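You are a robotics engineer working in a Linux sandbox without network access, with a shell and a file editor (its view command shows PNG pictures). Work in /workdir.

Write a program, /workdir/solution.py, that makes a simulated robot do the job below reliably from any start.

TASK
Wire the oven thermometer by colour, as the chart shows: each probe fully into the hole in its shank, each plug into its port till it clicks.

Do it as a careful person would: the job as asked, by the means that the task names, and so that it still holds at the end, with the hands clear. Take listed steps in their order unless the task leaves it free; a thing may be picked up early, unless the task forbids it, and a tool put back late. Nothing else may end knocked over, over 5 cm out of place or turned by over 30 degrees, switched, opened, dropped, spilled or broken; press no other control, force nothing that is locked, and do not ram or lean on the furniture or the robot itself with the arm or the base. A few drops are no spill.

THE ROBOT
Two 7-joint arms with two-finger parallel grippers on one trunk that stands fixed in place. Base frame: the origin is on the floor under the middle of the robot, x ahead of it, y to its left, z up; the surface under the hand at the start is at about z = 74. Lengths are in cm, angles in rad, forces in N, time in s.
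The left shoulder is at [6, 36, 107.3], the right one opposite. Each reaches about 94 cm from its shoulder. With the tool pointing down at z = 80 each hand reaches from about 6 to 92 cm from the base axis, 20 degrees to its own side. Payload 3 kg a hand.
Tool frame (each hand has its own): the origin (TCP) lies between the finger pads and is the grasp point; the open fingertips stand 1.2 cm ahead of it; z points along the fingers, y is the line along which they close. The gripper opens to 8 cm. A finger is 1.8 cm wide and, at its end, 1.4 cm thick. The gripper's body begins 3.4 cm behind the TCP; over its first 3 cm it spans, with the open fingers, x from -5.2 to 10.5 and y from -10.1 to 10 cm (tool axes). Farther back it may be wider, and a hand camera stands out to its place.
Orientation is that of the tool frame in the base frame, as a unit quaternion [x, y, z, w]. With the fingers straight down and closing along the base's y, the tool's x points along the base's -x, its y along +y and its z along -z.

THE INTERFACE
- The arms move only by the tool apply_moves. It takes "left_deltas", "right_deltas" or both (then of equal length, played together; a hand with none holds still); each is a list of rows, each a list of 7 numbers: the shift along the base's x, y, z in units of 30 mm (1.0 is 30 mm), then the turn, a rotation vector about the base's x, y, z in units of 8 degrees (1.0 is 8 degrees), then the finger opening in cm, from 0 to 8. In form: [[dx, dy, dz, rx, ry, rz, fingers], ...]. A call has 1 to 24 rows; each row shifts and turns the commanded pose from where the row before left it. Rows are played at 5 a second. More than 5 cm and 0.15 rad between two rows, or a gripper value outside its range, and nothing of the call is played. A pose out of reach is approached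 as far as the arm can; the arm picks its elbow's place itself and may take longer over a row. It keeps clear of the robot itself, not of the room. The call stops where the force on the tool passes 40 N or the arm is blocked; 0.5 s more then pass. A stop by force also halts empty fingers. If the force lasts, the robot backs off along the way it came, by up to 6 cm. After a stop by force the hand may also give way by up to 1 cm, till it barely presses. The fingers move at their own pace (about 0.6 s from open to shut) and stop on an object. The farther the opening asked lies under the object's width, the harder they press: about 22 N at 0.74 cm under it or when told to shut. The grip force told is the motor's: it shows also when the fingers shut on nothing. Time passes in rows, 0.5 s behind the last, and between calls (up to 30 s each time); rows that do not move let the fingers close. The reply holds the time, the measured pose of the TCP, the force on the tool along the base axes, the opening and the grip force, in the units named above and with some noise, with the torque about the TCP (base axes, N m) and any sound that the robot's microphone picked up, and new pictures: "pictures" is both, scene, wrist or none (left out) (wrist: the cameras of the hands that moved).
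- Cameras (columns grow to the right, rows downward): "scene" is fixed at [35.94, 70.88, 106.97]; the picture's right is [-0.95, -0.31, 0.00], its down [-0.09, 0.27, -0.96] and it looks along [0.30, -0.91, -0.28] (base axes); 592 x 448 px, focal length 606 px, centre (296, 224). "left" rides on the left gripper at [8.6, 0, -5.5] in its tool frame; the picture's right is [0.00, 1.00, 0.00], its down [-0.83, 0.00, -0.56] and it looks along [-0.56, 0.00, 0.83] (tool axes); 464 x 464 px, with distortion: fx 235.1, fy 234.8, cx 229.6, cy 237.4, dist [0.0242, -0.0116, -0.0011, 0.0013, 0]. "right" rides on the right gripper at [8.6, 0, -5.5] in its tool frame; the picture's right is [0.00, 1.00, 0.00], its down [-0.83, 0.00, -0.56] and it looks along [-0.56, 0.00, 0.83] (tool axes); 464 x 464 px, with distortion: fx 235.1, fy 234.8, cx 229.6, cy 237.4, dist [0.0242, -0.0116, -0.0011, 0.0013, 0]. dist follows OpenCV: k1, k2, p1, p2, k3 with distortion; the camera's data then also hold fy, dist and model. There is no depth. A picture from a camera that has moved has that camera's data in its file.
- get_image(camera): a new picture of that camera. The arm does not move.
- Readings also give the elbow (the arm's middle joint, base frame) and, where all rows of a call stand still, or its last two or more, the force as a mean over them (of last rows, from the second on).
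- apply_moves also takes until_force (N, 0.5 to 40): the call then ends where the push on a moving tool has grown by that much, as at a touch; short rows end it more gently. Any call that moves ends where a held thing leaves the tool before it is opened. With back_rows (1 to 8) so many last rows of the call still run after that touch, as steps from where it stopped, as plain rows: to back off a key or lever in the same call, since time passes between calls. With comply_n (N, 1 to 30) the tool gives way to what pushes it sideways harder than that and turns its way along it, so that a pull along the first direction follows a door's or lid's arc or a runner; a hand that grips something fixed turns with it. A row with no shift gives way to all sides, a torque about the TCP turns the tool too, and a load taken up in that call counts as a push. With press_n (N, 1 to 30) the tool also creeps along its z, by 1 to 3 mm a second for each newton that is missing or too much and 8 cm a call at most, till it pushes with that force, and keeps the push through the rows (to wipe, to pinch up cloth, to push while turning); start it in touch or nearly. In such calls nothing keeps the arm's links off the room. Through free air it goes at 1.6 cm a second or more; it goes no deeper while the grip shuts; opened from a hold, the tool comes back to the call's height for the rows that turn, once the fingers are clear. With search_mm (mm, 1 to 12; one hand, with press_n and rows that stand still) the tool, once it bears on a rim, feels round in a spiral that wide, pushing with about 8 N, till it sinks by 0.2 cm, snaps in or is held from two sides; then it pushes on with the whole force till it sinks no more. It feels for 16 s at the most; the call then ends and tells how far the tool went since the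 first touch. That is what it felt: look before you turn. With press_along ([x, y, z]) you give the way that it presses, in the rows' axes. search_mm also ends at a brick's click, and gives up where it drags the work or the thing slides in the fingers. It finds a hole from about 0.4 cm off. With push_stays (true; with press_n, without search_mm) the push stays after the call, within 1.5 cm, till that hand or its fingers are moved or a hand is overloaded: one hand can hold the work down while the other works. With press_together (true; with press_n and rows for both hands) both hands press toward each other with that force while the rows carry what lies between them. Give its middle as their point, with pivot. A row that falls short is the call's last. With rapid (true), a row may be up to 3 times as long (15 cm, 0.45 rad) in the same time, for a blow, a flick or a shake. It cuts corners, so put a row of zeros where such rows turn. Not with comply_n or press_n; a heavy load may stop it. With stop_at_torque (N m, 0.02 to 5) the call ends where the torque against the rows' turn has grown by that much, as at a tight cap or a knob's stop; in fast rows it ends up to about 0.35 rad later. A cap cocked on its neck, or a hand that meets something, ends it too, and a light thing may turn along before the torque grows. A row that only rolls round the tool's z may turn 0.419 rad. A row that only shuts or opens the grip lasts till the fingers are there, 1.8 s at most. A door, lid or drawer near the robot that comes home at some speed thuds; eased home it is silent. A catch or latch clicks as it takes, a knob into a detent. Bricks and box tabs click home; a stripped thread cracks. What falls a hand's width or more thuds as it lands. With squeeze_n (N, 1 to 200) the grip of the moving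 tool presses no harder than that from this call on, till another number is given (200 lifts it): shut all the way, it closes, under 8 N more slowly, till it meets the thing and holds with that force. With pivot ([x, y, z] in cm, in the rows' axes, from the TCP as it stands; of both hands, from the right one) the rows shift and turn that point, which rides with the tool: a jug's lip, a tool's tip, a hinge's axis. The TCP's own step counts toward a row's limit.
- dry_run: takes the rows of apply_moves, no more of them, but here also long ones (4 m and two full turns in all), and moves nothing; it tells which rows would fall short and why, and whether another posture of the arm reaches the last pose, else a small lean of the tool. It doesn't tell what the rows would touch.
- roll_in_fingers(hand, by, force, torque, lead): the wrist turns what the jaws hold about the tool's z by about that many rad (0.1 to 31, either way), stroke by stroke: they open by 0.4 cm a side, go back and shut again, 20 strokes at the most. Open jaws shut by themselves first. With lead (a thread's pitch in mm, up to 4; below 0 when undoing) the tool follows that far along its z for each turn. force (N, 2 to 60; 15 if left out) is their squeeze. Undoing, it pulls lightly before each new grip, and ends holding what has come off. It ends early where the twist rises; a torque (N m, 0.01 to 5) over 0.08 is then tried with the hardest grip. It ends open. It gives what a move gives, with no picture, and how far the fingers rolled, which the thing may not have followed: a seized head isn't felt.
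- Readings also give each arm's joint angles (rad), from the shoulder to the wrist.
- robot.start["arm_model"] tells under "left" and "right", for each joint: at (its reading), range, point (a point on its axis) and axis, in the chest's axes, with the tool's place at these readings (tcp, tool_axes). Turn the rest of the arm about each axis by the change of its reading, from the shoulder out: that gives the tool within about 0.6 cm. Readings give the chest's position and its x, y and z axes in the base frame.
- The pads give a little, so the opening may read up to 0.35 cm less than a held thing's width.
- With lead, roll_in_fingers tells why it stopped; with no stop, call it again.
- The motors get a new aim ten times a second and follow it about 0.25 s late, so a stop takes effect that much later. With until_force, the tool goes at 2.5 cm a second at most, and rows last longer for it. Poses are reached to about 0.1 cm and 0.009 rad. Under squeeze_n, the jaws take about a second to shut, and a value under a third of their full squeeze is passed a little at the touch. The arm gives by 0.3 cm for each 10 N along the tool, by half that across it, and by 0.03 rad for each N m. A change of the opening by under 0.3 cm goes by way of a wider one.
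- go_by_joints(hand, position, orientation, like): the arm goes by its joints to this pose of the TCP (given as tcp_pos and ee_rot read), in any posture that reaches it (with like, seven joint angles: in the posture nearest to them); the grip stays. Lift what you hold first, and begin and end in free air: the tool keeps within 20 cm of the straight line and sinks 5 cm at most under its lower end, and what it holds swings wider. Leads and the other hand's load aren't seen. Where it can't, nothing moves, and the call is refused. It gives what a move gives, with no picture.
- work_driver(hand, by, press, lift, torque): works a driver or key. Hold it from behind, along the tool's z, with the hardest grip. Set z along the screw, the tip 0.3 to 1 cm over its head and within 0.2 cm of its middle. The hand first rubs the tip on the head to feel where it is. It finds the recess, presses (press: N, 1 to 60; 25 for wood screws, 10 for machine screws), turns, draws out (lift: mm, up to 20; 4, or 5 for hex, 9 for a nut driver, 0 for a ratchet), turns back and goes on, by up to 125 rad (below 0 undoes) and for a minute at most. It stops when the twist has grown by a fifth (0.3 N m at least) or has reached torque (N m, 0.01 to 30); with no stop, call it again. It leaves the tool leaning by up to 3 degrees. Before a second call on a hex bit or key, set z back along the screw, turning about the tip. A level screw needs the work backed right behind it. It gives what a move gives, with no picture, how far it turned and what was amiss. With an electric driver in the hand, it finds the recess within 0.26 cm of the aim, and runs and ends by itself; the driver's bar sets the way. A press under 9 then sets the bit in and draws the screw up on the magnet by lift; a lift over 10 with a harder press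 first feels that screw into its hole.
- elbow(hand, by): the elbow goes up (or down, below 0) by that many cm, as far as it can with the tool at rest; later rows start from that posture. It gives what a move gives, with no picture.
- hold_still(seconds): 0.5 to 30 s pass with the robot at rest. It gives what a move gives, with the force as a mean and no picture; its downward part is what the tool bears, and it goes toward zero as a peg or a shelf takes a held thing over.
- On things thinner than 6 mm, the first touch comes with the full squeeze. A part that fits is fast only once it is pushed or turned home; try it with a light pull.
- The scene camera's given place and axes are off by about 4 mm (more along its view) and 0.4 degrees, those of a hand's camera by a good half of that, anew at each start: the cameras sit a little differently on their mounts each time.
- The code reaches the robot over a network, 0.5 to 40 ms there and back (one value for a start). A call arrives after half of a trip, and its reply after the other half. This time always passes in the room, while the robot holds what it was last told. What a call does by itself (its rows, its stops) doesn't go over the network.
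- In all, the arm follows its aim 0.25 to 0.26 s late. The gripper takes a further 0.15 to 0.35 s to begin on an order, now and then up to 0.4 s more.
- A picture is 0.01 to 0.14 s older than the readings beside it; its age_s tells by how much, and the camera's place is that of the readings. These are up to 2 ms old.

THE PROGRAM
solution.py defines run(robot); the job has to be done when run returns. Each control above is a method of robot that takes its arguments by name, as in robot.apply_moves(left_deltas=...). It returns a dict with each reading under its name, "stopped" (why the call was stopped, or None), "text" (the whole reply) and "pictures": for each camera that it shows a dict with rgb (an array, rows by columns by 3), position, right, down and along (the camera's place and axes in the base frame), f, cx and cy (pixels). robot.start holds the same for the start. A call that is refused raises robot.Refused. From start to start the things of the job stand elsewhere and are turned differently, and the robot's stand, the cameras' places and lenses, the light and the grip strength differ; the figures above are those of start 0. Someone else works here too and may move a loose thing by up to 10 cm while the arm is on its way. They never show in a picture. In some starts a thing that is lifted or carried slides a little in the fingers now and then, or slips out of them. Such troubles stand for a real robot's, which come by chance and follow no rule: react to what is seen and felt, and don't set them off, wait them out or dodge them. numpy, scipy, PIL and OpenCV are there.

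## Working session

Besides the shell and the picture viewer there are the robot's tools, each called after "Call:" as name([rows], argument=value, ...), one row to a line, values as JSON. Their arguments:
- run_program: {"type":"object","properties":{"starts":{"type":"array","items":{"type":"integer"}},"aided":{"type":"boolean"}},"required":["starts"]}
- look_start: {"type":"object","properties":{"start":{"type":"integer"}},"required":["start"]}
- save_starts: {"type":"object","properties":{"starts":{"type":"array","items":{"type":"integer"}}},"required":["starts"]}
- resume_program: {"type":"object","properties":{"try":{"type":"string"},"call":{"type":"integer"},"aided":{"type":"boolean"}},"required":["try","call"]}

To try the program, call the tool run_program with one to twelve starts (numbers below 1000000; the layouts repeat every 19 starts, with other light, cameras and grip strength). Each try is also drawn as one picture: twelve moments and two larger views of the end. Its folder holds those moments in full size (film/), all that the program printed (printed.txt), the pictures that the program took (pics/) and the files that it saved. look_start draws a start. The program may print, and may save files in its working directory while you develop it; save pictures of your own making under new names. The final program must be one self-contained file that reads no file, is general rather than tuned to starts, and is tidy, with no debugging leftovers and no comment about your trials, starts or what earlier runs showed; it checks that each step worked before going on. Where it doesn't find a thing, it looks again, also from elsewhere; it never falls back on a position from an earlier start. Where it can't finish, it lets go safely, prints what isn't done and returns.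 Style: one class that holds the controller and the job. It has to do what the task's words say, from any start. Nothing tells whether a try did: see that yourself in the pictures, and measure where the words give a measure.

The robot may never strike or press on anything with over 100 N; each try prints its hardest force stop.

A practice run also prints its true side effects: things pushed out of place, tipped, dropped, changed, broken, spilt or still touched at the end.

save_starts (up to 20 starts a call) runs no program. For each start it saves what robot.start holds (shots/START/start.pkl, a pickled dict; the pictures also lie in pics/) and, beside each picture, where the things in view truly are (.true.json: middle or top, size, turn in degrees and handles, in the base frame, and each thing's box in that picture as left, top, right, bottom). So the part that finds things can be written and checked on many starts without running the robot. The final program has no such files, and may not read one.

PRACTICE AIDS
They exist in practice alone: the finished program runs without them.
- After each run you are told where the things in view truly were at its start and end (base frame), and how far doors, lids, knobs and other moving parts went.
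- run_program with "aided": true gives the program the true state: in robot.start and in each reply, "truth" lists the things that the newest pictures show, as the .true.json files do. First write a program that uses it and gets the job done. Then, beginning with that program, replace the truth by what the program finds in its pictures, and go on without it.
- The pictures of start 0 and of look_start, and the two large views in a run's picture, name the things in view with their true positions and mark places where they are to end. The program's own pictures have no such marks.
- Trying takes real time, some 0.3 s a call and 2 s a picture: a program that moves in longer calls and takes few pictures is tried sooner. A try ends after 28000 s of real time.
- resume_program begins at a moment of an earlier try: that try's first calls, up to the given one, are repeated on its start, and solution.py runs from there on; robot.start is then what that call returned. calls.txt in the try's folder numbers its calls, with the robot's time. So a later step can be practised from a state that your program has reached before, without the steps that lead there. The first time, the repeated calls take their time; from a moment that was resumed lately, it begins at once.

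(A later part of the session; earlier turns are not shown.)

```bash
cd /workdir && cat src/c_calib.py && sed -n 1,480p src/d_job.py
```

```text
# --------------------------------------------------------------------------------------------------- calibration

def port_row(middle, yaw, ranks):
    return middle + np.outer(ranks - 1.5, heading(yaw)) * PORT_PITCH


def row_pose(ports):
    """The middle and direction of the row of ports, and each colour's rank along it."""
    places = np.array([ports[colour] for colour in COLOURS])
    middle = places.mean(0)
    way = np.linalg.svd(places - middle)[2][0]
    way = way * np.sign(way[1])
    return middle, yaw_of(way), np.argsort(np.argsort(places @ way))


def fit_mounts(views, ports, holes):
    """Finds both cameras' mounting errors together with the ports and holes, from several views with each hand.

    Gives the mounts, the ports and the holes, or None where the views do not agree."""
    middle, yaw, ranks = row_pose(ports)
    first = state = np.concatenate([np.zeros(12), middle, [yaw], *(holes[colour] for colour in COLOURS)])
    pull = np.concatenate([[0.7, 0.7, 0.7, 30, 30, 30] * 2, np.full(16, 0.02)])
    taken = [view for hand in HANDS for view in views[hand]]

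    def marks(values):
        for hand, mount in zip(HANDS, values[:12].reshape(2, 6)):
            for view in views[hand]:
                set_mount(view, mount)
        return np.vstack([port_row(values[12:15], values[15], ranks), values[16:].reshape(4, 3)])

    def errors(values):
        points = marks(values)
        misses = (np.array([project(view, points) for view in taken]) - pixels)[found]
        heights = points[4:, 2] - points[0, 2] - HOLE_HEIGHT + PORT_HEIGHT
        return np.concatenate([misses.ravel(), (values - first) * pull, heights * 2])

    for stage in range(3):
        points = marks(state)
        pixels, found = np.zeros((len(taken), 8, 2)), np.zeros((len(taken), 8), bool)
        for i, view in enumerate(taken):
            rough = (find_ports(view, points[0, 2] - PORT_HEIGHT) if stage == 0 else None) or dict(zip(COLOURS, points))
            fits = [fit_disc(view, colour, rough[colour]) for colour in COLOURS]
            fits += [fit_hole(view, hole, 1.1) for hole in points[4:]]
            pixels[i] = project(view, np.array([place for place, _ in fits]))
            steep = unit(view.eye - points)[:, 2] > 0.5
            found[i] = steep & (np.array([quality for _, quality in fits]) > [0.8] * 4 + [0.6 if stage else 2] * 4)
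        if found.sum() < 2 * len(taken):
            return None
        state = least_squares(errors, state, loss="soft_l1", f_scale=0.25, x_scale=np.clip(0.2 / pull, 0, 0.5)).x
    misses = np.abs(errors(state)[:2 * found.sum()])
    if np.percentile(misses, 85) > 0.5:
        return None
    points = marks(state)
    dev("fit", found.sum(1), np.percentile(misses, [50, 85, 100]), state[:12] * np.tile([1, 1, 1, 57, 57, 57], 2))  # DEV
    return dict(zip(HANDS, state[:12].reshape(2, 6))), dict(zip(COLOURS, points[:4])), dict(zip(COLOURS, points[4:]))


# ----------------------------------------------------------------------------------------------------- the hand

def box_points(xs, ys, zs):
    return np.array(list(itertools.product(xs, ys, zs)), float)


def finger_points(opening):
    parts = [box_points((-wide, 0, wide), side * (opening / 2 + np.array([0, thick / 2, thick])), [z])
             for side in (-1, 1) for wide, thick, z in ((0.9, 1.45, 1.2), (0.9, 1.5, -0.4), (1.1, 2.1, -1.9))]
    return np.vstack(parts)


BODY_POINTS = np.vstack([
    box_points((-1.9, 0, 1.9), np.linspace(-10.1, 10.1, 25), [-3.4]),
    box_points((-2.7, 2.7), np.linspace(-10.1, 10.1, 25), [-5.0]),
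    box_points((-3.2, 3.2), np.linspace(-10.1, 10.1, 21), (-7.0, -9.0)),
    box_points((-5.2, -4), (-1.5, 0, 1.5), (-4.5, -6.3, -8.1)),
    *(box_points([x], (-2.1, -0.7, 0.7, 2.1), [z]) for x, z in ((9.6, -4.9), (11, -6.9), (7.6, -6.2), (5.5, -7))),
    *(heading(np.arange(0, 360, 20.0)) * 6 - UP * z for z in (12, 15, 18, 21, 24, 27))])


def hand_points(pose, opening, carried=()):
    return pose[0] + np.vstack([finger_points(opening), BODY_POINTS, *carried]) @ tool_axes(pose[1], pose[2]).T


def other_hand(hand):
    return HANDS[1 - HANDS.index(hand)]


def wrist_turns_to(hand, yaw):
    return -185 < yaw * SIDE[hand] < 90


def between(start, end, share):
    """A pose is the TCP's place, its yaw and its tilt."""
    return tuple(a + share * (b - a) for a, b in zip(start, end))


def at_height(pose, height):
    return np.array([*pose[0][:2], height]), pose[1], pose[2]


def in_tool(peg, tcp, axes):
    return changed(peg, shoulder=(peg.shoulder - tcp) @ axes, way=peg.way @ axes)


def box_distance(points, middle, back, half):
    """Signed distance to a level box whose first axis lies along `back`."""
    local = np.abs((points - middle) @ np.column_stack([back, np.cross(UP, back), UP])) - half
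    return np.linalg.norm(np.maximum(local, 0), axis=-1) + np.minimum(local.max(-1), 0)


def segment_distance(points, start, end):
    span = end - start
    share = np.clip((points - start) @ span / (span @ span + 1e-9), 0, 1)
    return np.linalg.norm(points - start - share[..., None] * span, axis=-1)


# ------------------------------------------------------------------------------------------------------- the job

class Wiring:
    LEAN = 45
    OPEN = 2.5
    TAKE_BEHIND = {"probe": 3.0, "plug": 1.9}
    HOVER = 4.0
    SLACK = 2.5
    BARE = {"probe": 1.7, "plug": 1.2}
    MAP_STEP = 0.25

    def __init__(self, robot):
        self.robot = robot
        self.reading = robot.start
        self.opening = {hand: 8.0 for hand in HANDS}
        self.yaw = {hand: 0.0 for hand in HANDS}
        self.mount = {hand: np.zeros(6) for hand in HANDS}
        self.table = 74.0
        self.ports = self.holes = None
        self.seated = {}
        self.lying = {}
        self.taken = None
        self.failed_pinches = []
        self.snapped = False
        self.map_grid = self.clutter = self.cords = self.clutter_gap = self.cord_gap = None

    # ------------------------------------------------------------------------------------------------ moving

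    def tcp(self, hand):
        return np.array(self.reading[hand + "_tcp_pos"], float)

    def axes(self, hand):
        return Rotation.from_quat(self.reading[hand + "_ee_rot"]).as_matrix()

    def pose(self, hand):
        """The TCP's place, its yaw (counted on past half a turn) and its tilt."""
        axes = self.axes(hand)
        yaw = self.yaw[hand] + wrapped(yaw_of(axes[:, 1]) - 90 - self.yaw[hand])
        return self.tcp(hand), yaw, float(np.degrees(np.arctan2(axes[:, 2] @ heading(yaw), -axes[2, 2])))

    def rows(self, hand, poses, step, turn):
        """Rows that lead from where the hand is through these poses."""
        last, place, axes = self.pose(hand), self.tcp(hand), self.axes(hand)
        rows = []
        for pose in poses:
            angle = np.hypot(pose[1] - last[1], pose[2] - last[2])
            count = int(np.ceil(max(distance(pose[0], last[0]) / step, angle / turn, 1)))
            for share in np.arange(1, count + 1) / count:
                next_place, yaw, tilt = between(last, pose, share)
                next_axes = tool_axes(yaw, tilt)
                turn_by = Rotation.from_matrix(next_axes @ axes.T).as_rotvec(degrees=True)
                rows.append([float(v) for v in (*(next_place - place) / 3, *turn_by / 8, self.opening[hand])])
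                place, axes = next_place, next_axes
            last = pose
        return rows

    def send(self, hand, rows, **options):
        self.reading = self.robot.apply_moves(**{hand + "_deltas": rows}, **options)
        self.yaw[hand] = self.pose(hand)[1]
        self.snapped = self.snapped or any("heard" in line and "snap" in line for line in self.reading["text"].split("\n"))
        return self.reading

    def rest(self, hand, count=1, **options):
        return self.send(hand, [[0.0] * 6 + [float(self.opening[hand])]] * count, **options)

    def move(self, hand, *poses, step=2.6, turn=7.0, **options):
        """Goes through the poses; tells whether the hand arrived."""
        rows = self.rows(hand, poses, step, turn)
        for first in range(0, len(rows), 22):
            if self.send(hand, rows[first:first + 22], **options)["stopped"]:
                "until_force" in options or dev("stopped", hand, poses[-1], self.tcp(hand), self.reading["stopped"][:160])  # DEV
                return False
        place, yaw, tilt = self.pose(hand)
        if not (distance(place, poses[-1][0]) < 0.6 and np.hypot(yaw - poses[-1][1], tilt - poses[-1][2]) < 4):  # DEV
            dev("short", hand, poses[-1], self.pose(hand), self.reading[hand + "_joint angles"])  # DEV
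        return distance(place, poses[-1][0]) < 0.6 and np.hypot(yaw - poses[-1][1], tilt - poses[-1][2]) < 4

    def shift(self, hand, by, **options):
        place, yaw, tilt = self.pose(hand)
        return self.move(hand, (place + by, yaw, tilt), **options)

    def grip(self, hand, opening, **options):
        self.opening[hand] = opening
        return self.rest(hand, 2, **options)[hand + "_grip_width"]

    def holds(self, hand):
        return self.opening[hand] == 0 and self.reading[hand + "_grip_width"] > 0.12

    def force(self, hand):
        return np.array(self.reading[hand + "_contact_force"], float)

    def high(self, pose):
        """The pose raised to the height at which the hand and what it holds pass over everything."""
        return at_height(pose, max(pose[0][2], self.table + 17.5))

    def way_to(self, hand, pose):
        return [self.high(self.pose(hand)), self.high(pose), pose]

    def travel(self, hand, pose, **options):
        self.park(other_hand(hand))
        return self.move(hand, *self.way_to(hand, pose), **options)

    def reaches(self, hand, poses):
        for step in (10, 20, 40):
            rows = self.rows(hand, poses, step, 3 * step)
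            if len(rows) <= 24:
                break
        try:
            text = self.robot.dry_run(**{hand + "_deltas": rows})["text"]
        except self.robot.Refused:
            return False
        if "every row is in reach" not in text:  # DEV
            dev("unreached", hand, poses[-1], text[:230])  # DEV
        return "every row is in reach" in text

    def within_arm(self, hand, pose):
        """A quick test of whether the arm is long enough for the pose."""
        shoulder = np.array(self.robot.start["chest position"]) + [6, 36 * SIDE[hand], 0]
        axes = tool_axes(pose[1], pose[2])
        wrist = pose[0] - 20.7 * axes[:, 2]
        back = shoulder - wrist
        level = back - axes[:, 2] * (back @ axes[:, 2])
        return 27 < np.linalg.norm(back - 8.8 * unit(level)) < 70

    def park(self, hand):
        """Takes the hand out of the other's way, with the arm in the posture it had at the start."""
        middle = self.row()[0] if self.ports else np.array([58.0, 0, 0])
        place = np.array([52, middle[1] + 33 * SIDE[hand], self.table + 27])
        if distance(self.tcp(hand), place) < 2:
            return
        self.move(hand, *self.way_to(hand, (place, 0, 0)))
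        home = self.robot.start[hand + "_joint angles"]
        if np.abs(np.subtract(self.reading[hand + "_joint angles"], home)).max() > 1.3:
            dev("posture", hand, self.reading[hand + "_joint angles"])  # DEV
            try:
                self.reading = self.robot.go_by_joints(hand=hand, position=[float(v) for v in place],
                                                       orientation=[0.0, 1.0, 0.0, 0.0], like=list(home))
                self.yaw[hand] = 0.0
            except self.robot.Refused:
                pass

    # ----------------------------------------------------------------------------------------------- looking

    def look(self, hand):
        reply = self.rest(hand, pictures="wrist")
        dev_view(self, hand, reply)  # DEV
        return make_view(reply["pictures"][hand], self.tcp(hand), self.axes(hand), reply[hand + "_grip_width"],
                         self.mount[hand])

    def view_pose(self, hand, target, yaw, tilt, away):
        """The pose that has the target a little above the picture's middle, leaning otherwise if out of reach."""
        poses = []
        for lean in tilt + np.array(sorted(range(-20, 46, 3), key=lambda ease: abs(ease - 1))) - 1:
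            axes = tool_axes(yaw, lean)
            sight = axes @ CAMERA_AXES @ unit([0, -0.12, 1])
            poses.append((target - sight * away - axes @ CAMERA_PLACE, yaw, lean))
        fit = (pose for pose in poses if self.within_arm(hand, pose) and self.within_arm(hand, self.high(pose))
               and pose[0][2] > min(poses[0][0][2] - 1, self.table + 13))
        return next(fit, None)

    def look_at(self, hand, target, yaw, tilt, away):
        poses = (self.view_pose(hand, target, turned, tilt, away) for turned in (yaw, yaw / 2, 0, -30 * SIDE[hand]))
        pose = next((pose for pose in poses if pose), None)
        if pose:
            self.travel(hand, pose)
        return self.look(hand)

    def row(self):
        """The middle of the row of ports, and the level direction from the thermometer's display toward it."""
        middle, yaw, _ = row_pose(self.ports)
        return middle, heading(yaw - 90)

    def tin(self):
        """The middle of the row of holes, and the level direction from the holes toward the bones."""
        middle, yaw, _ = row_pose(self.holes)
        return middle, heading(yaw - 90)

    def socket(self, colour, kind):
        return (self.holes if kind == "probe" else self.ports)[colour]

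    def find_thermometer(self):
        for hand in HANDS:
            view = make_view(self.robot.start["pictures"][hand], self.tcp(hand), self.axes(hand), 8, self.mount[hand])
            self.ports = self.ports or find_ports(view, self.table)
        for hand in HANDS:
            for x, y in ((60, 8), (48, 16), (66, 22)):
                if not self.ports:
                    view = self.look_at(hand, np.array([x, y * SIDE[hand], self.table]), 0, -15, 32)
                    self.ports = find_ports(view, self.table)
        return bool(self.ports)

    def calibrate(self):
        """Looks at ports and holes from several sides with both hands, to place them and the cameras exactly."""
        views = {hand: [] for hand in HANDS}
        holes = None
        for hand in HANDS:
            for yaw, tilt, away in ((0, -12, 21), (-70, -34, 22), (-100, 0, 20), (-40, 15, 19), (30, 10, 21),
                                    (55, -35, 22)):
                middle, back = self.row()
                view = self.look_at(hand, middle + back * (2 if tilt < -20 else 5), yaw * SIDE[hand], tilt, away)
                views[hand].append(view)
                if not holes:
                    self.ports = find_ports(view, self.table) or self.ports
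                    holes = find_holes(view, self.table, self.ports)
        fit = holes and fit_mounts(views, self.ports, holes)
        if fit:
            self.mount, self.ports, self.holes = fit
            self.table = self.row()[0][2] - PORT_HEIGHT
            dev_calibrated(self)  # DEV
        return bool(fit)

    def update_sockets(self, view):
        """Places the ports and the free holes anew from a view from above; tells whether all were seen."""
        ports = find_ports(view, self.table) or self.ports
        fits = [fit_disc(view, colour, ports[colour]) for colour in COLOURS]
        clear = np.array([quality > 0.5 for _, quality in fits])
        if clear.sum() >= 2:
            _, _, ranks = row_pose(ports)
            design = np.column_stack([np.ones(4), ranks - 1.5])
            weight = np.array([quality ** 4 for _, quality in fits]) * clear
            middle, way = np.linalg.lstsq(design * weight[:, None],
                                          np.array([place for place, _ in fits]) * weight[:, None], rcond=None)[0]
            self.ports = dict(zip(COLOURS, port_row(middle, yaw_of(way), ranks)))
        seen = clear.sum() >= 2
        for colour in COLOURS:
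            if (colour, "probe") not in self.seated:
                place, quality = fit_hole(view, self.holes[colour], 1.8)
                if quality <= 0.55:
                    place, quality = fit_hole(view, find_moved_hole(view, colour, self.holes[colour], self.tin()[1]), 0.5)
                seen = seen and quality > 0.55
                if quality > 0.55:
                    self.holes[colour] = place
        return seen

    def check_sockets(self, hand):
        for yaw, away in ((0, 22), (-35, 24), (30, 30)):
            middle, back = self.row()
            view = self.look_at(hand, middle + back * 4, yaw * SIDE[hand], -14, away)
            if self.update_sockets(view):
                return True
        return False

    def update_map(self, view):
        """Notes where the view shows something other than the bare table: bulky clutter, and cords or pegs."""
        if self.map_grid is None:
            self.map_grid = level_grid([*self.row()[0][:2], self.table + 0.3], 60, self.MAP_STEP)
            self.clutter = np.zeros(self.map_grid.shape[:2], bool)
            self.cords = np.zeros((*self.clutter.shape, len(COLOURS)), bool)
        grid = self.map_grid
        seen = (sample(view, view.seen, grid) > 0.99) & (unit(view.eye - grid)[..., 2] > 0.55)
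        warmth = cv2.GaussianBlur(sample(view, view.warmth, grid), (0, 0), 1.5)
        tints = np.stack([sample(view, view.tint[colour], grid) for colour in COLOURS], -1)
        tint = tints.max(-1)
        foreign = seen & ((warmth < 0.25 * np.median(warmth[seen])) | (tint > 0.5))
        bulky = cv2.morphologyEx(foreign.astype(np.uint8), cv2.MORPH_OPEN, np.ones((10, 10), np.uint8)) > 0
        thin = cv2.morphologyEx(tint, cv2.MORPH_TOPHAT, np.ones((9, 9), np.uint8)) > 0.14
        self.clutter[seen], self.cords[seen] = bulky[seen], (thin[..., None] & (tints == tint[..., None]))[seen]
        self.clutter &= self.known_distance(grid + UP) > 5.5
        self.clutter_gap, self.cord_gap = (cv2.distanceTransform((~mask).astype(np.uint8), cv2.DIST_L2, 5) * self.MAP_STEP
                                           for mask in (self.clutter, self.cords.any(-1)))

    def on_map(self, layer, points):
        cells = np.clip(np.round((points - self.map_grid[0, 0]) / self.MAP_STEP).astype(int), 0, len(layer) - 1)
        return layer[cells[..., 1], cells[..., 0]]

    def look_alikes(self, colour):
        """Places of things in this colour that are no lying pegs."""
        places = [self.ports[colour], self.holes[colour] + self.tin()[1] * TIE_DISTANCE + UP * (TIE_HEIGHT - HOLE_HEIGHT)]
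        return places + [self.socket(colour, kind) + UP * height for kind in KINDS if (colour, kind) in self.seated
                         for height in (1, GRIP[kind] - 0.5)]

    def note_pegs(self, view, middle, mistaken):
        """Notes the loose pegs that the view shows."""
        for key, peg in list(self.lying.items()):
            if sample(view, view.seen, peg.shoulder + np.outer([1, -5], peg.way)).min() > 0.5:
                del self.lying[key]
        hole_middle, back = self.tin()
        for colour in COLOURS:
            if all((colour, kind) in self.seated for kind in KINDS):
                continue
            for peg in find_pegs(view, colour, self.table + RADIUS, middle, 32):
                place, key = grip_middle(peg), (colour, peg.kind)
                if (key in self.seated or (place - hole_middle) @ back > 14
                        or any(segment_distance(other, view.eye, place) < 1.5 for other in self.look_alikes(colour))
                        or any(distance(other[:2], place[:2]) < 2 for other in mistaken)
                        or sample(view, view.seen, peg.shoulder + np.outer([0.5, -GRIP[peg.kind] - 0.5], peg.way)).min() < 0.5):
                    continue
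                peg.rating -= 0.25 * (self.on_map(self.clutter_gap, place) < 1) + 0.2 * (self.known_distance(place) < 0.5)
                if peg.rating > (self.lying[key].rating if key in self.lying else 0.42):
                    self.lying[key] = peg

    def search(self, hand, colour, kind, mistaken):
        """Looks over the table for the peg, first on the hand's own side, then farther afield."""
        for x, y in ((1, 20), (-10, 14), (12, 17), (3, 0), (0, 34), (0, -18)):
            middle = np.array([self.row()[0][0] + x, self.tin()[0][1] + y * SIDE[hand], self.table])
            looker = hand if y >= 0 else other_hand(hand)
            self.opening[looker] = 8.0
            view = self.look_at(looker, middle, 0, -22, 29)
            self.update_map(view)
            self.lying.pop((colour, kind), None)
            self.note_pegs(view, middle, mistaken)
            dev_map(self, view)  # DEV
            if (colour, kind) in self.lying:
                return self.lying[colour, kind]
        return None

    def sight(self, hand, colour, kind, expected):
        """Finds the peg, first where it is expected, and places it exactly. Gives it and a view of it, or Nones."""
        mistaken = []
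        for _ in range(5):
            expected = expected or self.search(hand, colour, kind, mistaken)
            if expected is None:
                break
            peg, view = self.inspect(self.nearest_hand(hand, expected), expected)
            if peg:
                self.lying[colour, kind] = peg
                self.update_map(view)
                return peg, view
            dev("mistaken", colour, kind, expected.shoulder, expected.rating)  # DEV
            mistaken.append(grip_middle(expected))
            expected = None
        return None, None

    def nearest_hand(self, hand, peg):
        return hand if (peg.shoulder[1] - self.row()[0][1]) * SIDE[hand] > -8 else other_hand(hand)

    def inspect(self, hand, peg):
        """Places the peg exactly from near by. Gives it, or None where it isn't there, and a view of it."""
        if self.known_distance(peg.shoulder + np.outer(np.linspace(1, -GRIP[peg.kind] - 1, 5), peg.way)).min() > 0.9:
            if self.can_take(hand, peg, 0.5):
                self.opening[hand] = self.OPEN
                place, yaw, tilt = self.take_pose(peg)
                self.travel(hand, (place + UP * 4, yaw, tilt))
                view = self.look(hand)
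            else:
                view = self.look_at(hand, grip_middle(peg), 0, -22, 20)
            for seen in find_pegs(view, peg.colour, self.table + RADIUS, grip_middle(peg), 12):
                if seen.kind == peg.kind and seen.rating > 0.72:
                    return seen, view
        return self.inspect_in_depth(hand, peg)

    def inspect_in_depth(self, hand, peg):
        """Places a peg that may lie on something from two views, one on either side of it."""
        middle, still = grip_middle(peg), np.zeros(3)
        self.opening[hand] = 8.0
        views = [self.look_at(hand, middle + unit(np.cross(UP, peg.way)) * aside, 0, -25, 23) for aside in (-5, 5)]
        found = []
        for height in self.table + RADIUS + np.array([0, 0.8, 1.6, 2.4, 3.2, 4.2, 5.2, 6.2]):
            for guess in find_pegs(views[0], peg.colour, height, middle, 7)[:2]:
                free = [(axis, still) for axis in np.eye(3)] + [(still, UP * 0.5), (still, np.cross(UP, guess.way) * 0.6)]
                found += [refine_peg(views, changed(guess, kind=kind), free, 0.45) for kind in KINDS]
        best = max((one for one in found if one.kind == peg.kind), key=lambda one: one.rating, default=None)
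        dev("depth", best and (best.rating, best.shoulder, best.way, dev_error(best)))  # DEV
        if best is None or best.rating < 0.5 or any(
                one.rating > best.rating + 0.05 and axis_distance(best, grip_middle(one)) < 0.8 for one in found):
            return None, views[0]
        flat = self.refit_flat(views, best)
        return (flat if flat.rating > best.rating - 0.06 else best), views[0]

    def refit_flat(self, views, peg):
        """Places the peg anew, taken to lie flat on the table near where it was."""
        flat = changed(peg, way=unit(peg.way * [1, 1, 0]), shoulder=np.array([*peg.shoulder[:2], self.table + RADIUS]))
        still = np.zeros(3)
        return refine_peg(views, flat, [((1, 0, 0), still), ((0, 1, 0), still), (still, UP * 0.5)], 0.25)

    @staticmethod
    def intruders(view, peg, spots, start, end):
        """For spots along the peg's axis: how plainly cords and other pegs show on a patch as wide as a finger, between
        these two distances to the peg's left. The values of each patch are in rising order."""
        side = unit(np.cross(UP, peg.way))
        along = np.asarray(spots, float)[:, None, None] + np.linspace(-1.05, 1.05, 15)[:, None]
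        across = np.linspace(start, end, 23)
        points = peg.shoulder + along[..., None] * peg.way + across[:, None] * side
        bulk = np.select([along > 0.5, along > -GRIP[peg.kind] - 0.6], [METAL_RADIUS, RADIUS + 0.3], 0.55)
        own = (np.abs(across) < bulk) | (along < -GRIP[peg.kind] - RELIEF)
        seen = sample(view, cv2.erode(view.seen, np.ones((7, 7), np.uint8)), points) > 0.5
        shown = [sample(view, thin_tint(view, colour, peg.shoulder), points) * (seen & ~(own & (colour == peg.colour)))
                 for colour in COLOURS]
        return np.sort(np.max(shown, 0).reshape(len(along), -1))

    def crowding(self, view, peg, spots, opening):
        """For each spot: how plainly something else shows between pads that are this far apart."""
        return self.intruders(view, peg, spots, -opening / 2, opening / 2)[:, -6]

    def underfoot(self, view, peg, spots, opening):
        """For each spot: how plainly something wider than a cord shows where a finger would come down."""
        return np.max([self.intruders(view, peg, spots, side * opening / 2, side * (opening / 2 + 1.45))[:, -100]
                       for side in (-1, 1)], 0)

    # ---------------------------------------------------------------------------------------------- planning

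    def known_distance(self, points):
        """Distance to the thermometer, the tin's rim, the shanks, the standing pegs and the chart behind the tin."""
        middle, back = self.row()
        gaps = [box_distance(points, middle - back * 1.7 - UP * 1.6, back, [3.75, 6.75, 1.6])]
        middle, back = self.tin()
        height = points[..., 2] - self.table
        outline = box_distance(points * [1, 1, 0], middle * [1, 1, 0] + back * 2.8, back, [8.6, 14.3, 50])
        gaps.append(np.hypot(outline, np.maximum(height - 2.6, 0)) - 0.3)
        for hole in self.holes.values():
            core = hole - UP * 2.75
            gaps += [segment_distance(points, core - back * 0.9, core + back * 2.5) - 2.75,
                     segment_distance(points, core, core + back * 9) - 1.4]
        for colour, kind in self.seated:
            foot = self.socket(colour, kind)
            gaps.append(segment_distance(points, foot, foot + UP * (GRIP[kind] + RELIEF)) - RADIUS)
        gaps.append(np.maximum(13.5 + 0.15 * height - (points - middle) @ back,
                               np.abs((points - middle) @ np.cross(UP, back)) - 23))
        return np.min(gaps, 0)

    def clearance(self, pose, opening, peg, clutter=True, carried=()):
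        """The least gap between the hand, with the points that it carries, and all on the table but this peg."""
        points = hand_points(pose, opening, carried)
        gap = self.known_distance(points).min()
        if clutter:
            over = np.maximum(points[:, 2] - self.table - 3.3, 0)
            gap = min(gap, np.hypot(self.on_map(self.clutter_gap, points), over).min())
        for key, other in self.lying.items():
            if key != (peg.colour, peg.kind):
                gap = min(gap, axis_distance(other, points).min() - RADIUS + 0.3)
        return gap
```

```bash
cd /workdir && sed -n 481,1048p src/d_job.py | head -300
```

```text
    def room_between(self, start, end, held):
        """The least gap on the straight way between two poses, with a peg in the fingers."""
        carried = held.shoulder + np.outer(np.linspace(-GRIP[held.kind] - RELIEF, METAL[held.kind], 8), held.way)
        return min(self.clearance(between(start, end, share), 2 * RADIUS, held, carried=carried)
                   for share in np.linspace(0, 1, 12))

    def take_pose(self, peg):
        """The leaning pose in which the flat peg is taken to be set in."""
        place = peg.shoulder - peg.way * self.TAKE_BEHIND[peg.kind]
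        return np.array([*place[:2], self.table + 1.57]), yaw_of(-peg.way), -self.LEAN

    def can_take(self, hand, peg, room):
        pose = self.take_pose(peg)
        return (-100 < pose[1] * SIDE[hand] < 60 and self.within_arm(hand, self.high(pose)) and self.within_arm(hand, pose)
                and self.clearance(pose, self.OPEN, peg) > room)

    def strain(self, plug, tail):
        """How much a move of the plug's tail to this place risks pulling at a shank that its cord has caught on."""
        hole, back, now = self.holes[plug.colour], self.tin()[1], tail_of(plug)
        risks = []
        for other in self.holes.values():
            if distance(other, hole) < 1.5 * HOLE_PITCH and distance(other, now) < distance(hole, now) + 0.1:
                for catch in (other, other + back * 9 - UP * 3):
                    free = CORD - 3 - distance(catch, hole + UP * 5)
                    before, after = distance(catch, now), distance(catch, tail)
                    risks.append(0.25 * max(0, after - before) + 1.5 * max(0, after - max(before, free)))
        return max(risks)

    def tug(self, peg, place):
        """By how much this move would pull at the standing probes near by, if one's cord were caught with the peg."""
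        return max([0] + [distance(hole, place.shoulder) - distance(hole, peg.shoulder)
                          for colour, hole in self.holes.items()
                          if (colour, "probe") in self.seated and distance(hole, self.holes[peg.colour]) < 1.5 * HOLE_PITCH])

    def leashed(self, peg, place):
        """Where to end a move to this place, so that a cord caught with the peg still has slack."""
        rest = 1 - self.SLACK / max(self.tug(peg, place), self.SLACK)
        way = heading(yaw_of(place.way) + rest * wrapped(yaw_of(peg.way) - yaw_of(place.way)))
        return changed(place, shoulder=place.shoulder + rest * (peg.shoulder - place.shoulder) * [1, 1, 0], way=way)

    def in_the_way(self, peg, start, end):
        """How nearly the peg's cord, running from start to end, would lie over the other loose pegs."""
        return sum(max(0, 1 - segment_distance(grip_middle(other), start, end) / 3)
                   for key, other in self.lying.items() if key != (peg.colour, peg.kind))

    def dragging(self, peg, place):
        """How much of the other cords the peg and its own would sweep sideways. A pull at a standing probe can roll
        its shank, so the cords of those count most."""
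        anchor = tail_of(peg) - peg.way * 10
        lines = (np.vstack([np.linspace(tip_of(one), tail_of(one), 8), np.linspace(tail_of(one), anchor, 9)[1:]])
                 for one in (peg, place))
        swept = np.linspace(*lines, 25)
        areas = np.abs(np.cross(*np.gradient(swept, axis=(0, 1)))[..., 2])
        weights = [(colour != peg.colour) * (0.8 if (colour, "probe") in self.seated else 0.25) for colour in COLOURS]
        return float((areas * (self.on_map(self.cords, swept) @ weights)).sum())

    def moving_cost(self, hand, peg, place):
        """Favours a short move that leaves the cord straight behind the peg, on the hand's own side."""
        old, new = tail_of(peg), tail_of(place)
        anchor = old - peg.way * 10
        aside = (place.shoulder - self.row()[0])[1] * SIDE[hand]
        cost = 0.2 * distance(new, old) + 0.3 * max(0, 10 - distance(new, anchor)) + 3 * self.in_the_way(peg, old, new)
        cost += (wrapped(yaw_of(place.way) - yaw_of(new - anchor)) / 35) ** 2 + 0.3 * max(0, 38 - place.shoulder[0])
        cost += self.dragging(peg, place) + 0.3 * max(0, 10 - aside)
        return cost + (self.strain(peg, new) if peg.kind == "plug" and (peg.colour, "probe") in self.seated else 0)

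    def free_places(self, hand, peg, penalties=(), sprung=0.0):
        """For each heading, the best place where the peg lies clear and well for the hand, also if its cord turns it
        a little, or by as much as it has `sprung` before. The penalties are functions of the place."""
        middle = self.row()[0]
        bed = box_points(np.arange(-GRIP[peg.kind] - RELIEF - 1, METAL[peg.kind] + 0.5, 0.8), (-1.2, 0, 1.2), [0])
        places = []
        for yaw in np.array([-75, -55, -35, -15, 5, 25]) * SIDE[hand]:
            way = -heading(yaw)
            spread = bed @ np.array([way, np.cross(UP, way), UP])
            options = []
            for x, y in itertools.product(np.arange(-21, 8, 1.5), np.arange(-8, 36, 1.5)):
                shoulder = np.array([middle[0] + x, middle[1] + y * SIDE[hand], self.table + RADIUS])
                gap = min(self.on_map(layer, shoulder + spread).min() for layer in (self.cord_gap, self.clutter_gap))
                if gap > 0.2:
                    place = changed(peg, shoulder=shoulder, way=way)
                    cost = self.moving_cost(hand, peg, place) + 3 * max(0, 1 - gap)
                    options.append((cost + sum(penalty(place) for penalty in penalties), place))
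            places += itertools.islice(
                ((cost, place) for cost, place in sorted(options, key=lambda option: option[0])
                 if self.known_distance(place.shoulder + spread).min() > 1
                 and self.within_arm(self.nearest_hand(hand, peg), (place.shoulder, 0, 0))
                 and all(self.can_take(hand, changed(place, way=-heading(yaw + turn)), room)
                         for turn, room in ((0, 1.2), (-12, 0.4), (12, 0.4), (sprung, 0.4)))), 1)
        return sorted(places, key=lambda option: option[0])

    # ---------------------------------------------------------------------------------------------- handling

    def lower(self, hand, pose, force=4.0):
        """Goes the last way down to the pose, gently; gives how far above it the hand ended."""
        place, yaw, tilt = pose
        if self.tcp(hand)[2] > place[2] + 1.6:
            self.move(hand, (place + UP * 1.2, yaw, tilt), step=0.5, until_force=force + 2)
        if self.tcp(hand)[2] < place[2] + 1.6:
            self.move(hand, pose, step=0.2, until_force=force)
        return self.tcp(hand)[2] - place[2]

    def back_away(self, hand):
        """Opens the fingers a little and rises."""
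        if self.opening[hand] < self.OPEN:
            self.grip(hand, self.OPEN)
        self.shift(hand, UP * 4, step=1.3)

    def pinches(self, hand, peg, view):
        """Ways to pinch the peg from above, by its grip or its metal, the best first. Fingers that close a little askew
        turn the peg; a cord that lies close beside it is caught with it."""
        parts = (np.arange(0.1 - GRIP[peg.kind], 0, 0.3), 2.2), (np.arange(1.1, METAL[peg.kind] + 0.1, 0.3), 1.5)
        spots, openings, crowding, underfoot = np.hstack([
            [spots, np.full(len(spots), opening), self.crowding(view, peg, spots, opening),
             self.underfoot(view, peg, spots, opening)] for spots, opening in parts])
        dev("crowding", crowding.round(1), underfoot.round(1))  # DEV
        best = {}
        for (spot, opening, caught, blocked), turn, skew, tilt in itertools.product(
                zip(spots, openings, crowding > 0.4, underfoot > 0.35), range(-360, 361, 180), (0, 15, -15), (0, 20, -20)):
            place, way = peg.shoulder + peg.way * spot, Rotation.from_rotvec(UP * skew, degrees=True).apply(peg.way)
            cost = 4 * caught + 5 * blocked + 2 * np.max(crowding * np.exp(-np.abs(spots - spot) / 1.5))
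            cost += 5 * sum(distance(place, failed) < 0.9 for failed in self.failed_pinches)
            cost += 0.15 * abs(spot + GRIP[peg.kind] / 2) + 0.6 * (spot > 0) + abs(skew) / 8
            tips = max(place[2] - (0.26 if caught else 0.36) - abs(tilt) / 120, self.table + 0.1)
            reach = 1.2 * np.cos(np.radians(tilt)) + 0.9 * abs(np.sin(np.radians(tilt)))
            pose = np.array([*place[:2], tips + reach]), yaw_of(-peg.way) + turn + skew, tilt
            if wrist_turns_to(hand, pose[1]) and self.within_arm(hand, pose):
                gap = self.clearance(pose, opening, peg, clutter=False)
                cost += abs(pose[1]) / 120 + abs(tilt) / 30 + 6 * max(0, 0.7 - gap)
                if (turn, tilt) not in best or cost < best[turn, tilt].cost:
                    best[turn, tilt] = SimpleNamespace(cost=cost, spot=spot, opening=float(opening), pose=pose, caught=caught,
                                                       place=place, peg=changed(peg, shoulder=place - way * spot, way=way))
        return sorted(best.values(), key=lambda pinch: pinch.cost)

    def plan_move(self, hand, mover, peg, view, shunned, least, sprung):
        """The best pinch that the mover reaches, with the pose in which it lays the peg down and the peg's new place."""
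        pinches = self.pinches(mover, peg, view)
        penalties = [lambda place: 3 * max(0, least - distance(place.shoulder, shunned))]
        snagged = any(axis_distance(peg, failed) < 1 for failed in self.failed_pinches)
        if snagged or pinches and pinches[0].caught:
            penalties.append(lambda place: 0.7 * self.tug(peg, place))
        plans = []
        for pinch, (cost, place), more in itertools.product(pinches, self.free_places(hand, peg, penalties, sprung),
                                                            (0, -360, 360)):
            place = self.leashed(pinch.peg, place) if snagged or pinch.caught else place
            turn = wrapped(yaw_of(place.way) - yaw_of(pinch.peg.way)) + more
            above = pinch.pose[0][2] - pinch.place[2] + 0.06
            down = place.shoulder + place.way * pinch.spot + UP * above, pinch.pose[1] + turn, pinch.pose[2]
            if abs(turn) < 240 and wrist_turns_to(mover, down[1]):
                cost += 6 * max(0, 0.7 - self.clearance(down, pinch.opening, peg, clutter=False))
                plans.append((pinch.cost + cost + (abs(down[1]) + abs(turn)) / 120, pinch, down, place))
        for _, pinch, down, place in sorted(plans, key=lambda plan: plan[0])[:12]:
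            if self.reaches(mover, [*self.way_to(mover, pinch.pose), at_height(down, down[0][2] + 4), down]):
                return pinch, down, place
        dev("no plan", len(plans))  # DEV
        return None

    def relocate(self, hand, peg, view, shunned, least, sprung=0.0):
        """Pinches the peg from above and lays it down ready for this hand, if possible at least this far from the
        shunned point. Gives the new place, or None."""
        mover = self.nearest_hand(hand, peg)
        plan = self.plan_move(hand, mover, peg, view, shunned, least, sprung)
        if plan is None:
            return None
        pinch, down, place = plan
        pose, self.opening[mover] = pinch.pose, pinch.opening
        laid = (self.travel(mover, at_height(pose, pose[0][2] + 4)) and self.lower(mover, pose) < 0.3
                and self.grip(mover, 0.0, comply_n=12) > 0.12)
        dev("relocate", pinch.spot, pose, down, laid, self.reading[mover + "_grip_width"])  # DEV
        pinch.caught and dev("CAUGHT")  # DEV
        if laid:
            held = in_tool(pinch.peg, pose[0], tool_axes(pose[1], pose[2]))
            for lift, room in ((1.8, 0.5), (4, 1.2), (7, 1.5), (11, 2), (16, 0)):
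                over = [at_height(end, pose[0][2] + lift) for end in (pose, down)]
                if self.room_between(*over, held) > room:
                    break
            dev("lift", lift)  # DEV
            self.taken = peg
            self.move(mover, *over, at_height(down, min(over[1][0][2], down[0][2] + 3)), step=1.2)
            laid = self.holds(mover) and self.lower(mover, down, 3.0) < 1
        if not laid:
            self.failed_pinches.append(pinch.place)
        self.back_away(mover)
        return place if laid else None

    def take(self, hand, peg):
        """Takes the flat peg with the leaning hand; gives how it lies in the tool frame, or None."""
        pose = self.take_pose(peg)
        self.opening[hand] = self.OPEN
        above = at_height(pose, pose[0][2] + 4)
        there = distance(self.tcp(hand), above[0]) < 1.5 or self.travel(hand, above)
        if there and self.lower(hand, pose) < 0.22 and 1.0 < self.grip(hand, 0.0) < 1.4:
            peg = self.refit_flat([self.look(hand)], peg)
            held = in_tool(peg, self.tcp(hand), self.axes(hand))
            shoulder, way = held.shoulder, held.way
            dev("took", self.reading[hand + "_grip_width"], peg.rating, shoulder, way, dev_error(peg))  # DEV
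            if peg.rating > 0.5 and abs(shoulder[1]) < 0.25 and abs(way[1]) < 0.08:
                return changed(peg, shoulder=shoulder * [1, 0, 1], way=unit(way * [1, 0, 1]))
        dev("take failed", self.tcp(hand) - pose[0], self.reading[hand + "_grip_width"])  # DEV
        self.back_away(hand)
        return None

    def fetch(self, hand, colour, kind):
        """Finds the peg, frees it if need be and takes it; gives how it lies in the tool frame, or None."""
        laid, failed = None, False
        for _ in range(7):
            peg, view = self.sight(hand, colour, kind, laid)
            if peg is None:
                break
            spots = np.linspace(-GRIP[kind] - 1, 0.45 - self.TAKE_BEHIND[kind], 4)
            crowded = self.crowding(view, peg, spots, 2.8).max() > 0.4
            flat = abs(peg.way[2]) < 1e-3 and abs(peg.shoulder[2] - self.table - RADIUS) < 1e-3
            handy = flat and self.nearest_hand(hand, peg) == hand and self.can_take(hand, peg, 0.4)
            dev("found", colour, kind, 0, peg.rating, peg.shoulder, yaw_of(-peg.way), dev_error(peg), "crowding", self.crowding(view, peg, spots, 2.8), "flat", flat, "handy", handy)  # DEV
            if handy and not crowded and not failed and self.reaches(hand, [self.take_pose(peg)]):
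                held = self.take(hand, peg)
                if held:
                    return held
                laid, failed = None, True
            else:
                sprung = np.clip(1.3 * wrapped(yaw_of(peg.way) - yaw_of(laid.way)), -60, 60) if laid else 0.0
                laid, failed = self.relocate(hand, peg, view, peg.shoulder, 8 if crowded else 3, sprung), False
        return None

    def uncover(self, hand, colour, kind):
        """Draws loose leads away whose cords lie around this socket, so that its peg neither pinches nor pins them.
        A red cord is not told from the meat."""
        socket = self.socket(colour, kind)
        loose = [(owner, other) for owner, colours in self.shares() for other in colours
                 if other != colour and (other, kind) not in self.seated and (other, kind) != ("red", "probe")]
        for _ in range(3 if loose else 0):
            self.opening[hand] = 8.0
            view = self.look_at(hand, socket, 0, -10, 21)
            over = [(owner, other) for owner, other in loose if cord_over(view, other, socket, self.BARE[kind])]
            dev("uncover", colour, over)  # DEV
            peg, view = self.sight(*over[0], kind, None) if over else (None, None)
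            if peg is None:
                break
            if kind == "probe":
                self.relocate(over[0][0], peg, view, socket, distance(socket, peg.shoulder) + 9)
            else:
                self.relocate(over[0][0], peg, view, peg.shoulder, 12)

    def spread(self, hand, colour):
        """Moves a plug away that lies so near its probe's hole that the slack of the cord would come down on it."""
        hole, plug = self.holes[colour], self.lying.get((colour, "plug"))
        if plug and distance(plug.shoulder, hole) < 17:
            plug, view = self.sight(hand, colour, "plug", plug)
            dev("spread", colour)  # DEV
            if plug:
                self.relocate(hand, plug, view, hole, 23)

    # -------------------------------------------------------------------------------------------- setting in

    def over_socket(self, held, yaw, height):
        """The pose that holds the peg upright with its tip this high over its socket."""
        tilt = float(np.clip(np.degrees(np.arctan2(held.way[0], held.way[2])), self.LEAN - 12, self.LEAN + 5))
        return self.socket(held.colour, held.kind) + UP * height - tool_axes(yaw, tilt) @ tip_of(held), yaw, tilt

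    def tip_offset(self, hand, held):
        """Where the held peg's tip is, seen from its socket."""
        return self.tcp(hand) + self.axes(hand) @ tip_of(held) - self.socket(held.colour, held.kind)

    def way_in(self, hand, held):
        """The heading with which the peg is best set in; the course on which it comes (None: that heading), and
        lengths for this last stretch.

        Pegs come from the hand's own side, but an inner probe comes from the front, down a long, slanting lane: so the
        outer probe, which stands by then, keeps its cord from the bones. As a cord arches the way the fingers point,
        they point outward where there is room for that, and it trails beside the hole."""
        inner = {one: colours[0] for one, colours in self.shares()}
        if held.kind == "plug" or held.colour != inner[hand]:
            return {"probe": -45, "plug": -62}[held.kind] * SIDE[hand], None, [5]
        ahead = yaw_of(self.tin()[1])
        outward = -5 if (inner[other_hand(hand)], "probe") in self.seated else 22
        return ahead + outward * SIDE[hand], ahead - 22 * SIDE[hand], [19, 15, 11, 5]

    def approach(self, hand, held, best, course=None, lanes=(0,)):
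        """Takes the lowest clear way to over the socket, with a roomy heading near the best one. Gives that heading,
        or None if the peg didn't get there."""
        options = []
        for yaw in best + np.arange(-54, 60, 6):
            seat = self.over_socket(held, yaw, -METAL[held.kind])
            body = seat[0] + BODY_POINTS @ tool_axes(*seat[1:]).T
            options.append((abs(yaw - best) / 40 - 2 * min(self.known_distance(body).min(), 1.0), yaw, seat))
        options.sort(key=lambda option: option[0])
        for (_, yaw, seat), lane in itertools.product(options[:10], lanes):
            hover = self.over_socket(held, yaw, self.HOVER)
            gate = hover[0] - heading(yaw if course is None else course) * lane, *hover[1:]
            for height in np.linspace(hover[0][2] + 0.5, max(hover[0][2] + 0.5, self.table + 17.5), 4):
                path = [at_height(self.pose(hand), height), at_height(gate, height)]
                if self.room_between(*path, held) > 2:
                    break
            if self.reaches(hand, [*path, hover, seat]):
                dev("carry", height - self.table, yaw, lane)  # DEV
                arrived = self.move(hand, *path, hover, step=2.2)
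                return yaw if arrived and self.reading[hand + "_grip_width"] > 0.9 else None
        return None
```

```bash
cd /workdir && sed -n 781,1048p src/d_job.py
```

```text
    def shed_cord(self, hand, held, yaw):
        """Turns the hand till the peg's own cord hangs clear of the socket, where the grip would pinch it. Gives the
        heading, or None if the peg was lost, and the hand's view."""
        socket = self.socket(held.colour, held.kind)
        view = self.look(hand)
        aside = cord_aside(view, held.colour, socket)
        if abs(aside) > self.BARE["plug"]:
            return yaw, view
        tried, first, side = [(abs(aside), yaw)], yaw, 1 if aside > 0 else -1
        for wanted in side * np.array([2.1, 3.1, -2.1]):
            yaw = self.approach(hand, held, first + 18 * (wanted - aside))
            if yaw is None:
                return None, view
            view = self.look(hand)
            tried.append((abs(cord_aside(view, held.colour, socket)), yaw))
            dev("shed", tried)  # DEV
            if tried[-1][0] > self.BARE["plug"]:
                return yaw, view
        return self.approach(hand, held, max(tried)[1]), self.look(hand)

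    def draw_out(self, hand, held):
        """Lifts the peg a little; draws a probe forward, out from under any cord that lies across its own."""
        start = at_height(self.pose(hand), self.tcp(hand)[2] + 1.8)
        ends = [(start[0] - heading(start[1]) * far, *start[1:]) for far in (7, 5, 3) if held.kind == "probe"]
        clear = (end for end in ends if self.within_arm(hand, self.high(end)) and self.room_between(start, end, held) > 0.5)
        self.move(hand, start, *itertools.islice(clear, 1), step=1.0)

    def side_view(self, hand, held):
        """A view of the held peg from the side, taken by the other hand, which then goes away again; or None."""
        watcher = other_hand(hand)
        target = self.tcp(hand) + self.axes(hand) @ held.shoulder
        holder = hand_points(self.pose(hand), 2 * RADIUS)
        start = self.pose(watcher)
        self.opening[watcher] = 8.0
        for turn, away in itertools.product((115, 102, 125, 90, 78, 68), (26, 29, 32)):
            yaw = self.pose(hand)[1] + turn * SIDE[hand]
            rise = np.radians(min({"probe": 22, "plug": 13}[held.kind], turn - 60))
            eye = target + away * (UP * np.sin(rise) - heading(yaw) * np.cos(rise))
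            pose = eye - tool_axes(yaw, 24) @ CAMERA_PLACE, yaw, 24
            path = [self.high(pose), pose]
            way = [between(start, path[0], share) for share in np.linspace(0, 1, 8)] + [pose]
            gap = min(cdist(hand_points(on_way, 8), holder).min() for on_way in way)
            if gap > 3.5 and self.clearance(pose, 8, held) > 2 and self.reaches(watcher, path):
                dev("watch", away, turn, gap)  # DEV
                view = self.look(watcher) if self.move(watcher, *path) else None
                self.park(watcher)
                return view
        dev("no watcher")  # DEV
        return None

    def refit_held(self, hand, own, aside, held):
        """How the peg lies in the fingers now, or None if it has slipped too far to be set in."""
        tcp, axes = self.tcp(hand), self.axes(hand)
        before = changed(held, shoulder=tcp + axes @ held.shoulder, way=axes @ held.way)
        aside and dev_watch(self, hand, held)  # DEV
        peg = aside and fit_held(own, aside, before)
        dev("fitheld", peg and (peg.rating, peg.outline, np.degrees(np.arcsin(np.cross(before.way, peg.way) @ axes[:, 1])), (tip_of(peg) - tip_of(before)) @ np.column_stack([np.cross(axes[:, 1], UP), axes[:, 1], UP]), dev_error(peg)))  # DEV
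        if peg and peg.rating > 0.4 and peg.outline > 0.2:
            turn = np.degrees(distance(peg.way, before.way))
            way = unit(before.way + trust(turn, {"probe": 1, "plug": 4}[held.kind]) * (peg.way - before.way))
            peg = changed(peg, way=way, shoulder=peg.shoulder + (peg.way - way) * METAL[held.kind] / 2)
        else:
            peg = refine_peg([own], before, [(before.way, np.zeros(3))], 0.4)
        held = in_tool(peg, tcp, axes)
        pitch = np.degrees(np.arctan2(held.way[0], held.way[2]))
        behind = held.shoulder @ held.way
        dev("held", peg.rating, pitch, behind, self.reading[hand + "_grip_width"])  # DEV
        return held if peg.rating > 0.2 and -14 < pitch - self.LEAN < 9 and behind > 1.55 else None

    def recheck_socket(self, view, colour, kind, least, error):
        """Corrects the socket's place if the view, with its usual error, shows it this clearly; tells whether it did."""
        known = self.socket(colour, kind)
        place, quality = fit_hole(view, known, 1.2) if kind == "probe" else fit_disc(view, colour, known)
        dev("socket", quality, place - known)  # DEV
        if quality > least:
            known += (place - known) * trust(distance(place, known), error)
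        return quality > least

    def aim(self, hand, held, yaw):
        """Brings the tip to just over its socket; tells whether it got there without touching anything."""
        place, yaw, tilt = self.over_socket(held, yaw, 0.3)
        if not self.move(hand, (place + UP * 0.3, yaw, tilt), step=0.5, until_force=4):
            return False
        for _ in range(3):
            self.move(hand, (place, yaw, tilt), until_force=4)
            if np.linalg.norm(self.tip_offset(hand, held)[:2]) < 0.03:
                break
        dev("aimed", self.tip_offset(hand, held))  # DEV
        return True

    def push(self, hand, deep, force, step=0.2):
        """Goes down by at most this much, till the tool pushes with this force; tells whether it met that force."""
        self.shift(hand, -UP * deep, step=step, until_force=float(max(force - self.force(hand)[2], 2)))
        return bool(self.reading["stopped"])

    def enter(self, hand, held, feel):
        """Lowers the tip into its socket, feeling round by this many mm if it meets the rim; tells whether it is in."""
        probe = held.kind == "probe"
        self.push(hand, self.tip_offset(hand, held)[2] + 1.4, 6 if probe else 3, 0.15)
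        depth = -self.tip_offset(hand, held)[2]
        dev("met", self.tip_offset(hand, held)[:2], depth, self.force(hand))  # DEV
        if depth > (0.9 if probe else 0.36):
            return True
        if feel and depth > -0.2:
            self.rest(hand, 5, press_n=13, press_along=[0, 0, -1], search_mm=feel)
            dev("searched", self.tip_offset(hand, held)[:2], -self.tip_offset(hand, held)[2], self.snapped, self.force(hand))  # DEV
        return self.snapped or (1.0 if probe else 0.55) < -self.tip_offset(hand, held)[2] < METAL[held.kind] + 0.5

    def press_home(self, hand, held):
        """Presses the peg down till it snaps in, at last with a higher grip; tells whether it is in its socket.
        One that balked just short of its seat may have a cord under it, and does not count as surely home."""
        def short():
            return self.tip_offset(hand, held)[2] + METAL[held.kind]

        resisted = balked = False
        for force in (15, 21, 26):
            if not self.snapped and short() > -0.85:
                resisted |= self.push(hand, short() + 0.9, force)
                balked |= not self.snapped and 0.12 < short() < 0.32
                dev("pushed", self.tip_offset(hand, held)[:2], -self.tip_offset(hand, held)[2], self.snapped, self.force(hand))  # DEV
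        if resisted and not self.snapped:
            self.ease_off(hand)
            self.grip(hand, 2.0)
            self.shift(hand, UP * 0.6)
            self.grip(hand, 0.0)
            self.push(hand, 1.6, 26)
            dev("regripped", self.tip_offset(hand, held), self.snapped, self.force(hand))  # DEV
        if resisted or self.snapped:
            self.seated[held.colour, held.kind] = self.snapped and short() < 0.15 and not balked
            self.socket(held.colour, held.kind)[:2] += self.tip_offset(hand, held)[:2]
        return resisted or self.snapped

    def set_in(self, hand, held):
        """Carries the held peg to its socket and presses it in; tells whether it is in."""
        self.draw_out(hand, held)
        self.snapped = False
        colour, kind = held.colour, held.kind
        feels = {"probe": [0, 0, 0, 2], "plug": [3, 4, 4]}[kind]
        yaw, looked, missed = self.approach(hand, held, *self.way_in(hand, held)), 0, 0
        while yaw is not None:
            yaw, own = self.shed_cord(hand, held, yaw)
            if yaw is None:
                break
            aside = self.side_view(hand, held)
            held = self.refit_held(hand, own, aside, held)
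            if held is None:
                break
            seen = (self.recheck_socket(own, colour, kind, 0.7, 0.045)
                    or aside is not None and self.recheck_socket(aside, colour, kind, 0.6, 0.2)
                    or self.recheck_socket(own, colour, kind, 0.55, 0.2))
            if not seen and looked <= missed:
                self.check_sockets(hand)
                looked += 1
            elif self.aim(hand, held, yaw) and self.enter(hand, held, feels[missed]) and self.press_home(hand, held):
                return True
            else:
                self.shift(hand, UP * (self.HOVER - self.tip_offset(hand, held)[2]), step=1.0)
                missed += 1
            yaw = self.approach(hand, held, yaw) if missed < len(feels) else None
        return False

    def ease_off(self, hand):
        """Gives way till the hand no longer presses on anything."""
        for _ in range(3):
            self.rest(hand, 2)
            dev("ease", self.force(hand))  # DEV
            if np.linalg.norm(self.force(hand)) < 3:
                break
            axes = self.axes(hand)
            give = axes @ (self.force(hand) @ axes * [0.015, 0.015, 0.03])
            self.send(hand, [[*map(float, give / 3), 0.0, 0.0, 0.0, self.opening[hand]]])

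    def let_go(self, hand):
        """Leaves the seated peg backward along the fingers."""
        self.ease_off(hand)
        self.grip(hand, 2.3)
        self.shift(hand, -6 * self.axes(hand)[:, 2], step=1.2)

    def put_down(self, hand):
        """Lays what the hand holds flat again, in a free place near where it was."""
        if self.holds(hand):
            places = self.free_places(hand, self.taken)
            place, yaw, tilt = self.take_pose(places[0][1] if places else self.taken)
            self.travel(hand, (place + UP * 5, yaw, tilt), step=2.0)
            self.lower(hand, (place + UP * 0.05, yaw, tilt), 2.0)
        self.back_away(hand)

    # ------------------------------------------------------------------------------------------ the whole job

    def connect(self, hand, colour, kind):
        self.uncover(hand, colour, kind)
        if kind == "probe":
            self.spread(hand, colour)
        held = self.fetch(hand, colour, kind)
        if held is None:
            return
        self.taken = self.lying.pop((colour, kind))
        if self.set_in(hand, held):
            self.let_go(hand)
        else:
            self.put_down(hand)
        dev("RESULT", colour, kind, (colour, kind) in self.seated, bool(self.seated.get((colour, kind))))  # DEV

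    def shares(self):
        """Each hand with its two colours, the inner one first."""
        order = sorted(COLOURS, key=lambda colour: self.holes[colour][1])
        return ("left", order[2:]), ("right", order[1::-1])

    def wire(self):
        """Sets in the pegs that are still loose: the probes from the outside inward, then the plugs the other way."""
        for kind, (hand, colours) in itertools.product(KINDS, self.shares()):
            loose = [colour for colour in colours if (colour, kind) not in self.seated]
            if loose and self.seated:
                self.opening[hand] = 8.0
                self.check_sockets(hand)
            for colour in loose[::-1] if kind == "probe" else loose:
                for _ in range(3):
                    if (colour, kind) not in self.seated and (kind == "probe" or (colour, "probe") in self.seated):
                        self.connect(hand, colour, kind)

    def review(self):
        """Looks whether the pegs stand in their sockets. Counts those as loose again whose sockets show empty."""
        unseen = set(self.seated)
        for yaw, hand in itertools.product((-15, -45, 15), HANDS[::-1]):
            if unseen:
                self.opening[hand] = 8.0
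                middle, back = self.row()
                view = self.look_at(hand, middle + back * 4 + UP * 2, yaw * SIDE[hand], 22, 29)
                unseen = {key for key in unseen if not stands(view, *key, self.socket(*key))}
                dev("review", sorted(unseen))  # DEV
        for key in unseen:
            if self.recheck_socket(self.look_at("left", self.socket(*key), 0, -5, 22), *key, 0.55, 0.2):
                del self.seated[key]
        return unseen

    def report(self, unseen):
        faults = []
        for kind, colour in itertools.product(KINDS, COLOURS):
            if (colour, kind) not in self.seated:
                faults.append(f"the {colour} {kind} is not in")
            elif not self.seated[colour, kind]:
                faults.append(f"the {colour} {kind} is in, but may not be fully home")
            elif (colour, kind) in unseen:
                faults.append(f"the {colour} {kind} snapped home, but was not seen standing at the end")
        print("Not done: " + "; ".join(faults) + "." if faults else "Done: all four probes and plugs are in.")

    def work(self):
        if not (self.find_thermometer() and any(self.calibrate() for _ in range(3))):
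            print("Not done: the thermometer and the shanks were not found; nothing was wired.")
            return
        unseen = set()
        try:
            for _ in range(2):
                self.wire()
                unseen = self.review()
                if len(self.seated) == len(KINDS) * len(COLOURS):
                    break
        except self.robot.Refused as refusal:
            print("The robot refused a move:", refusal)
            for hand in HANDS:
                self.put_down(hand)
        for hand in HANDS:
            self.park(hand)
        self.report(unseen)


def run(robot):
    Wiring(robot).work()
```

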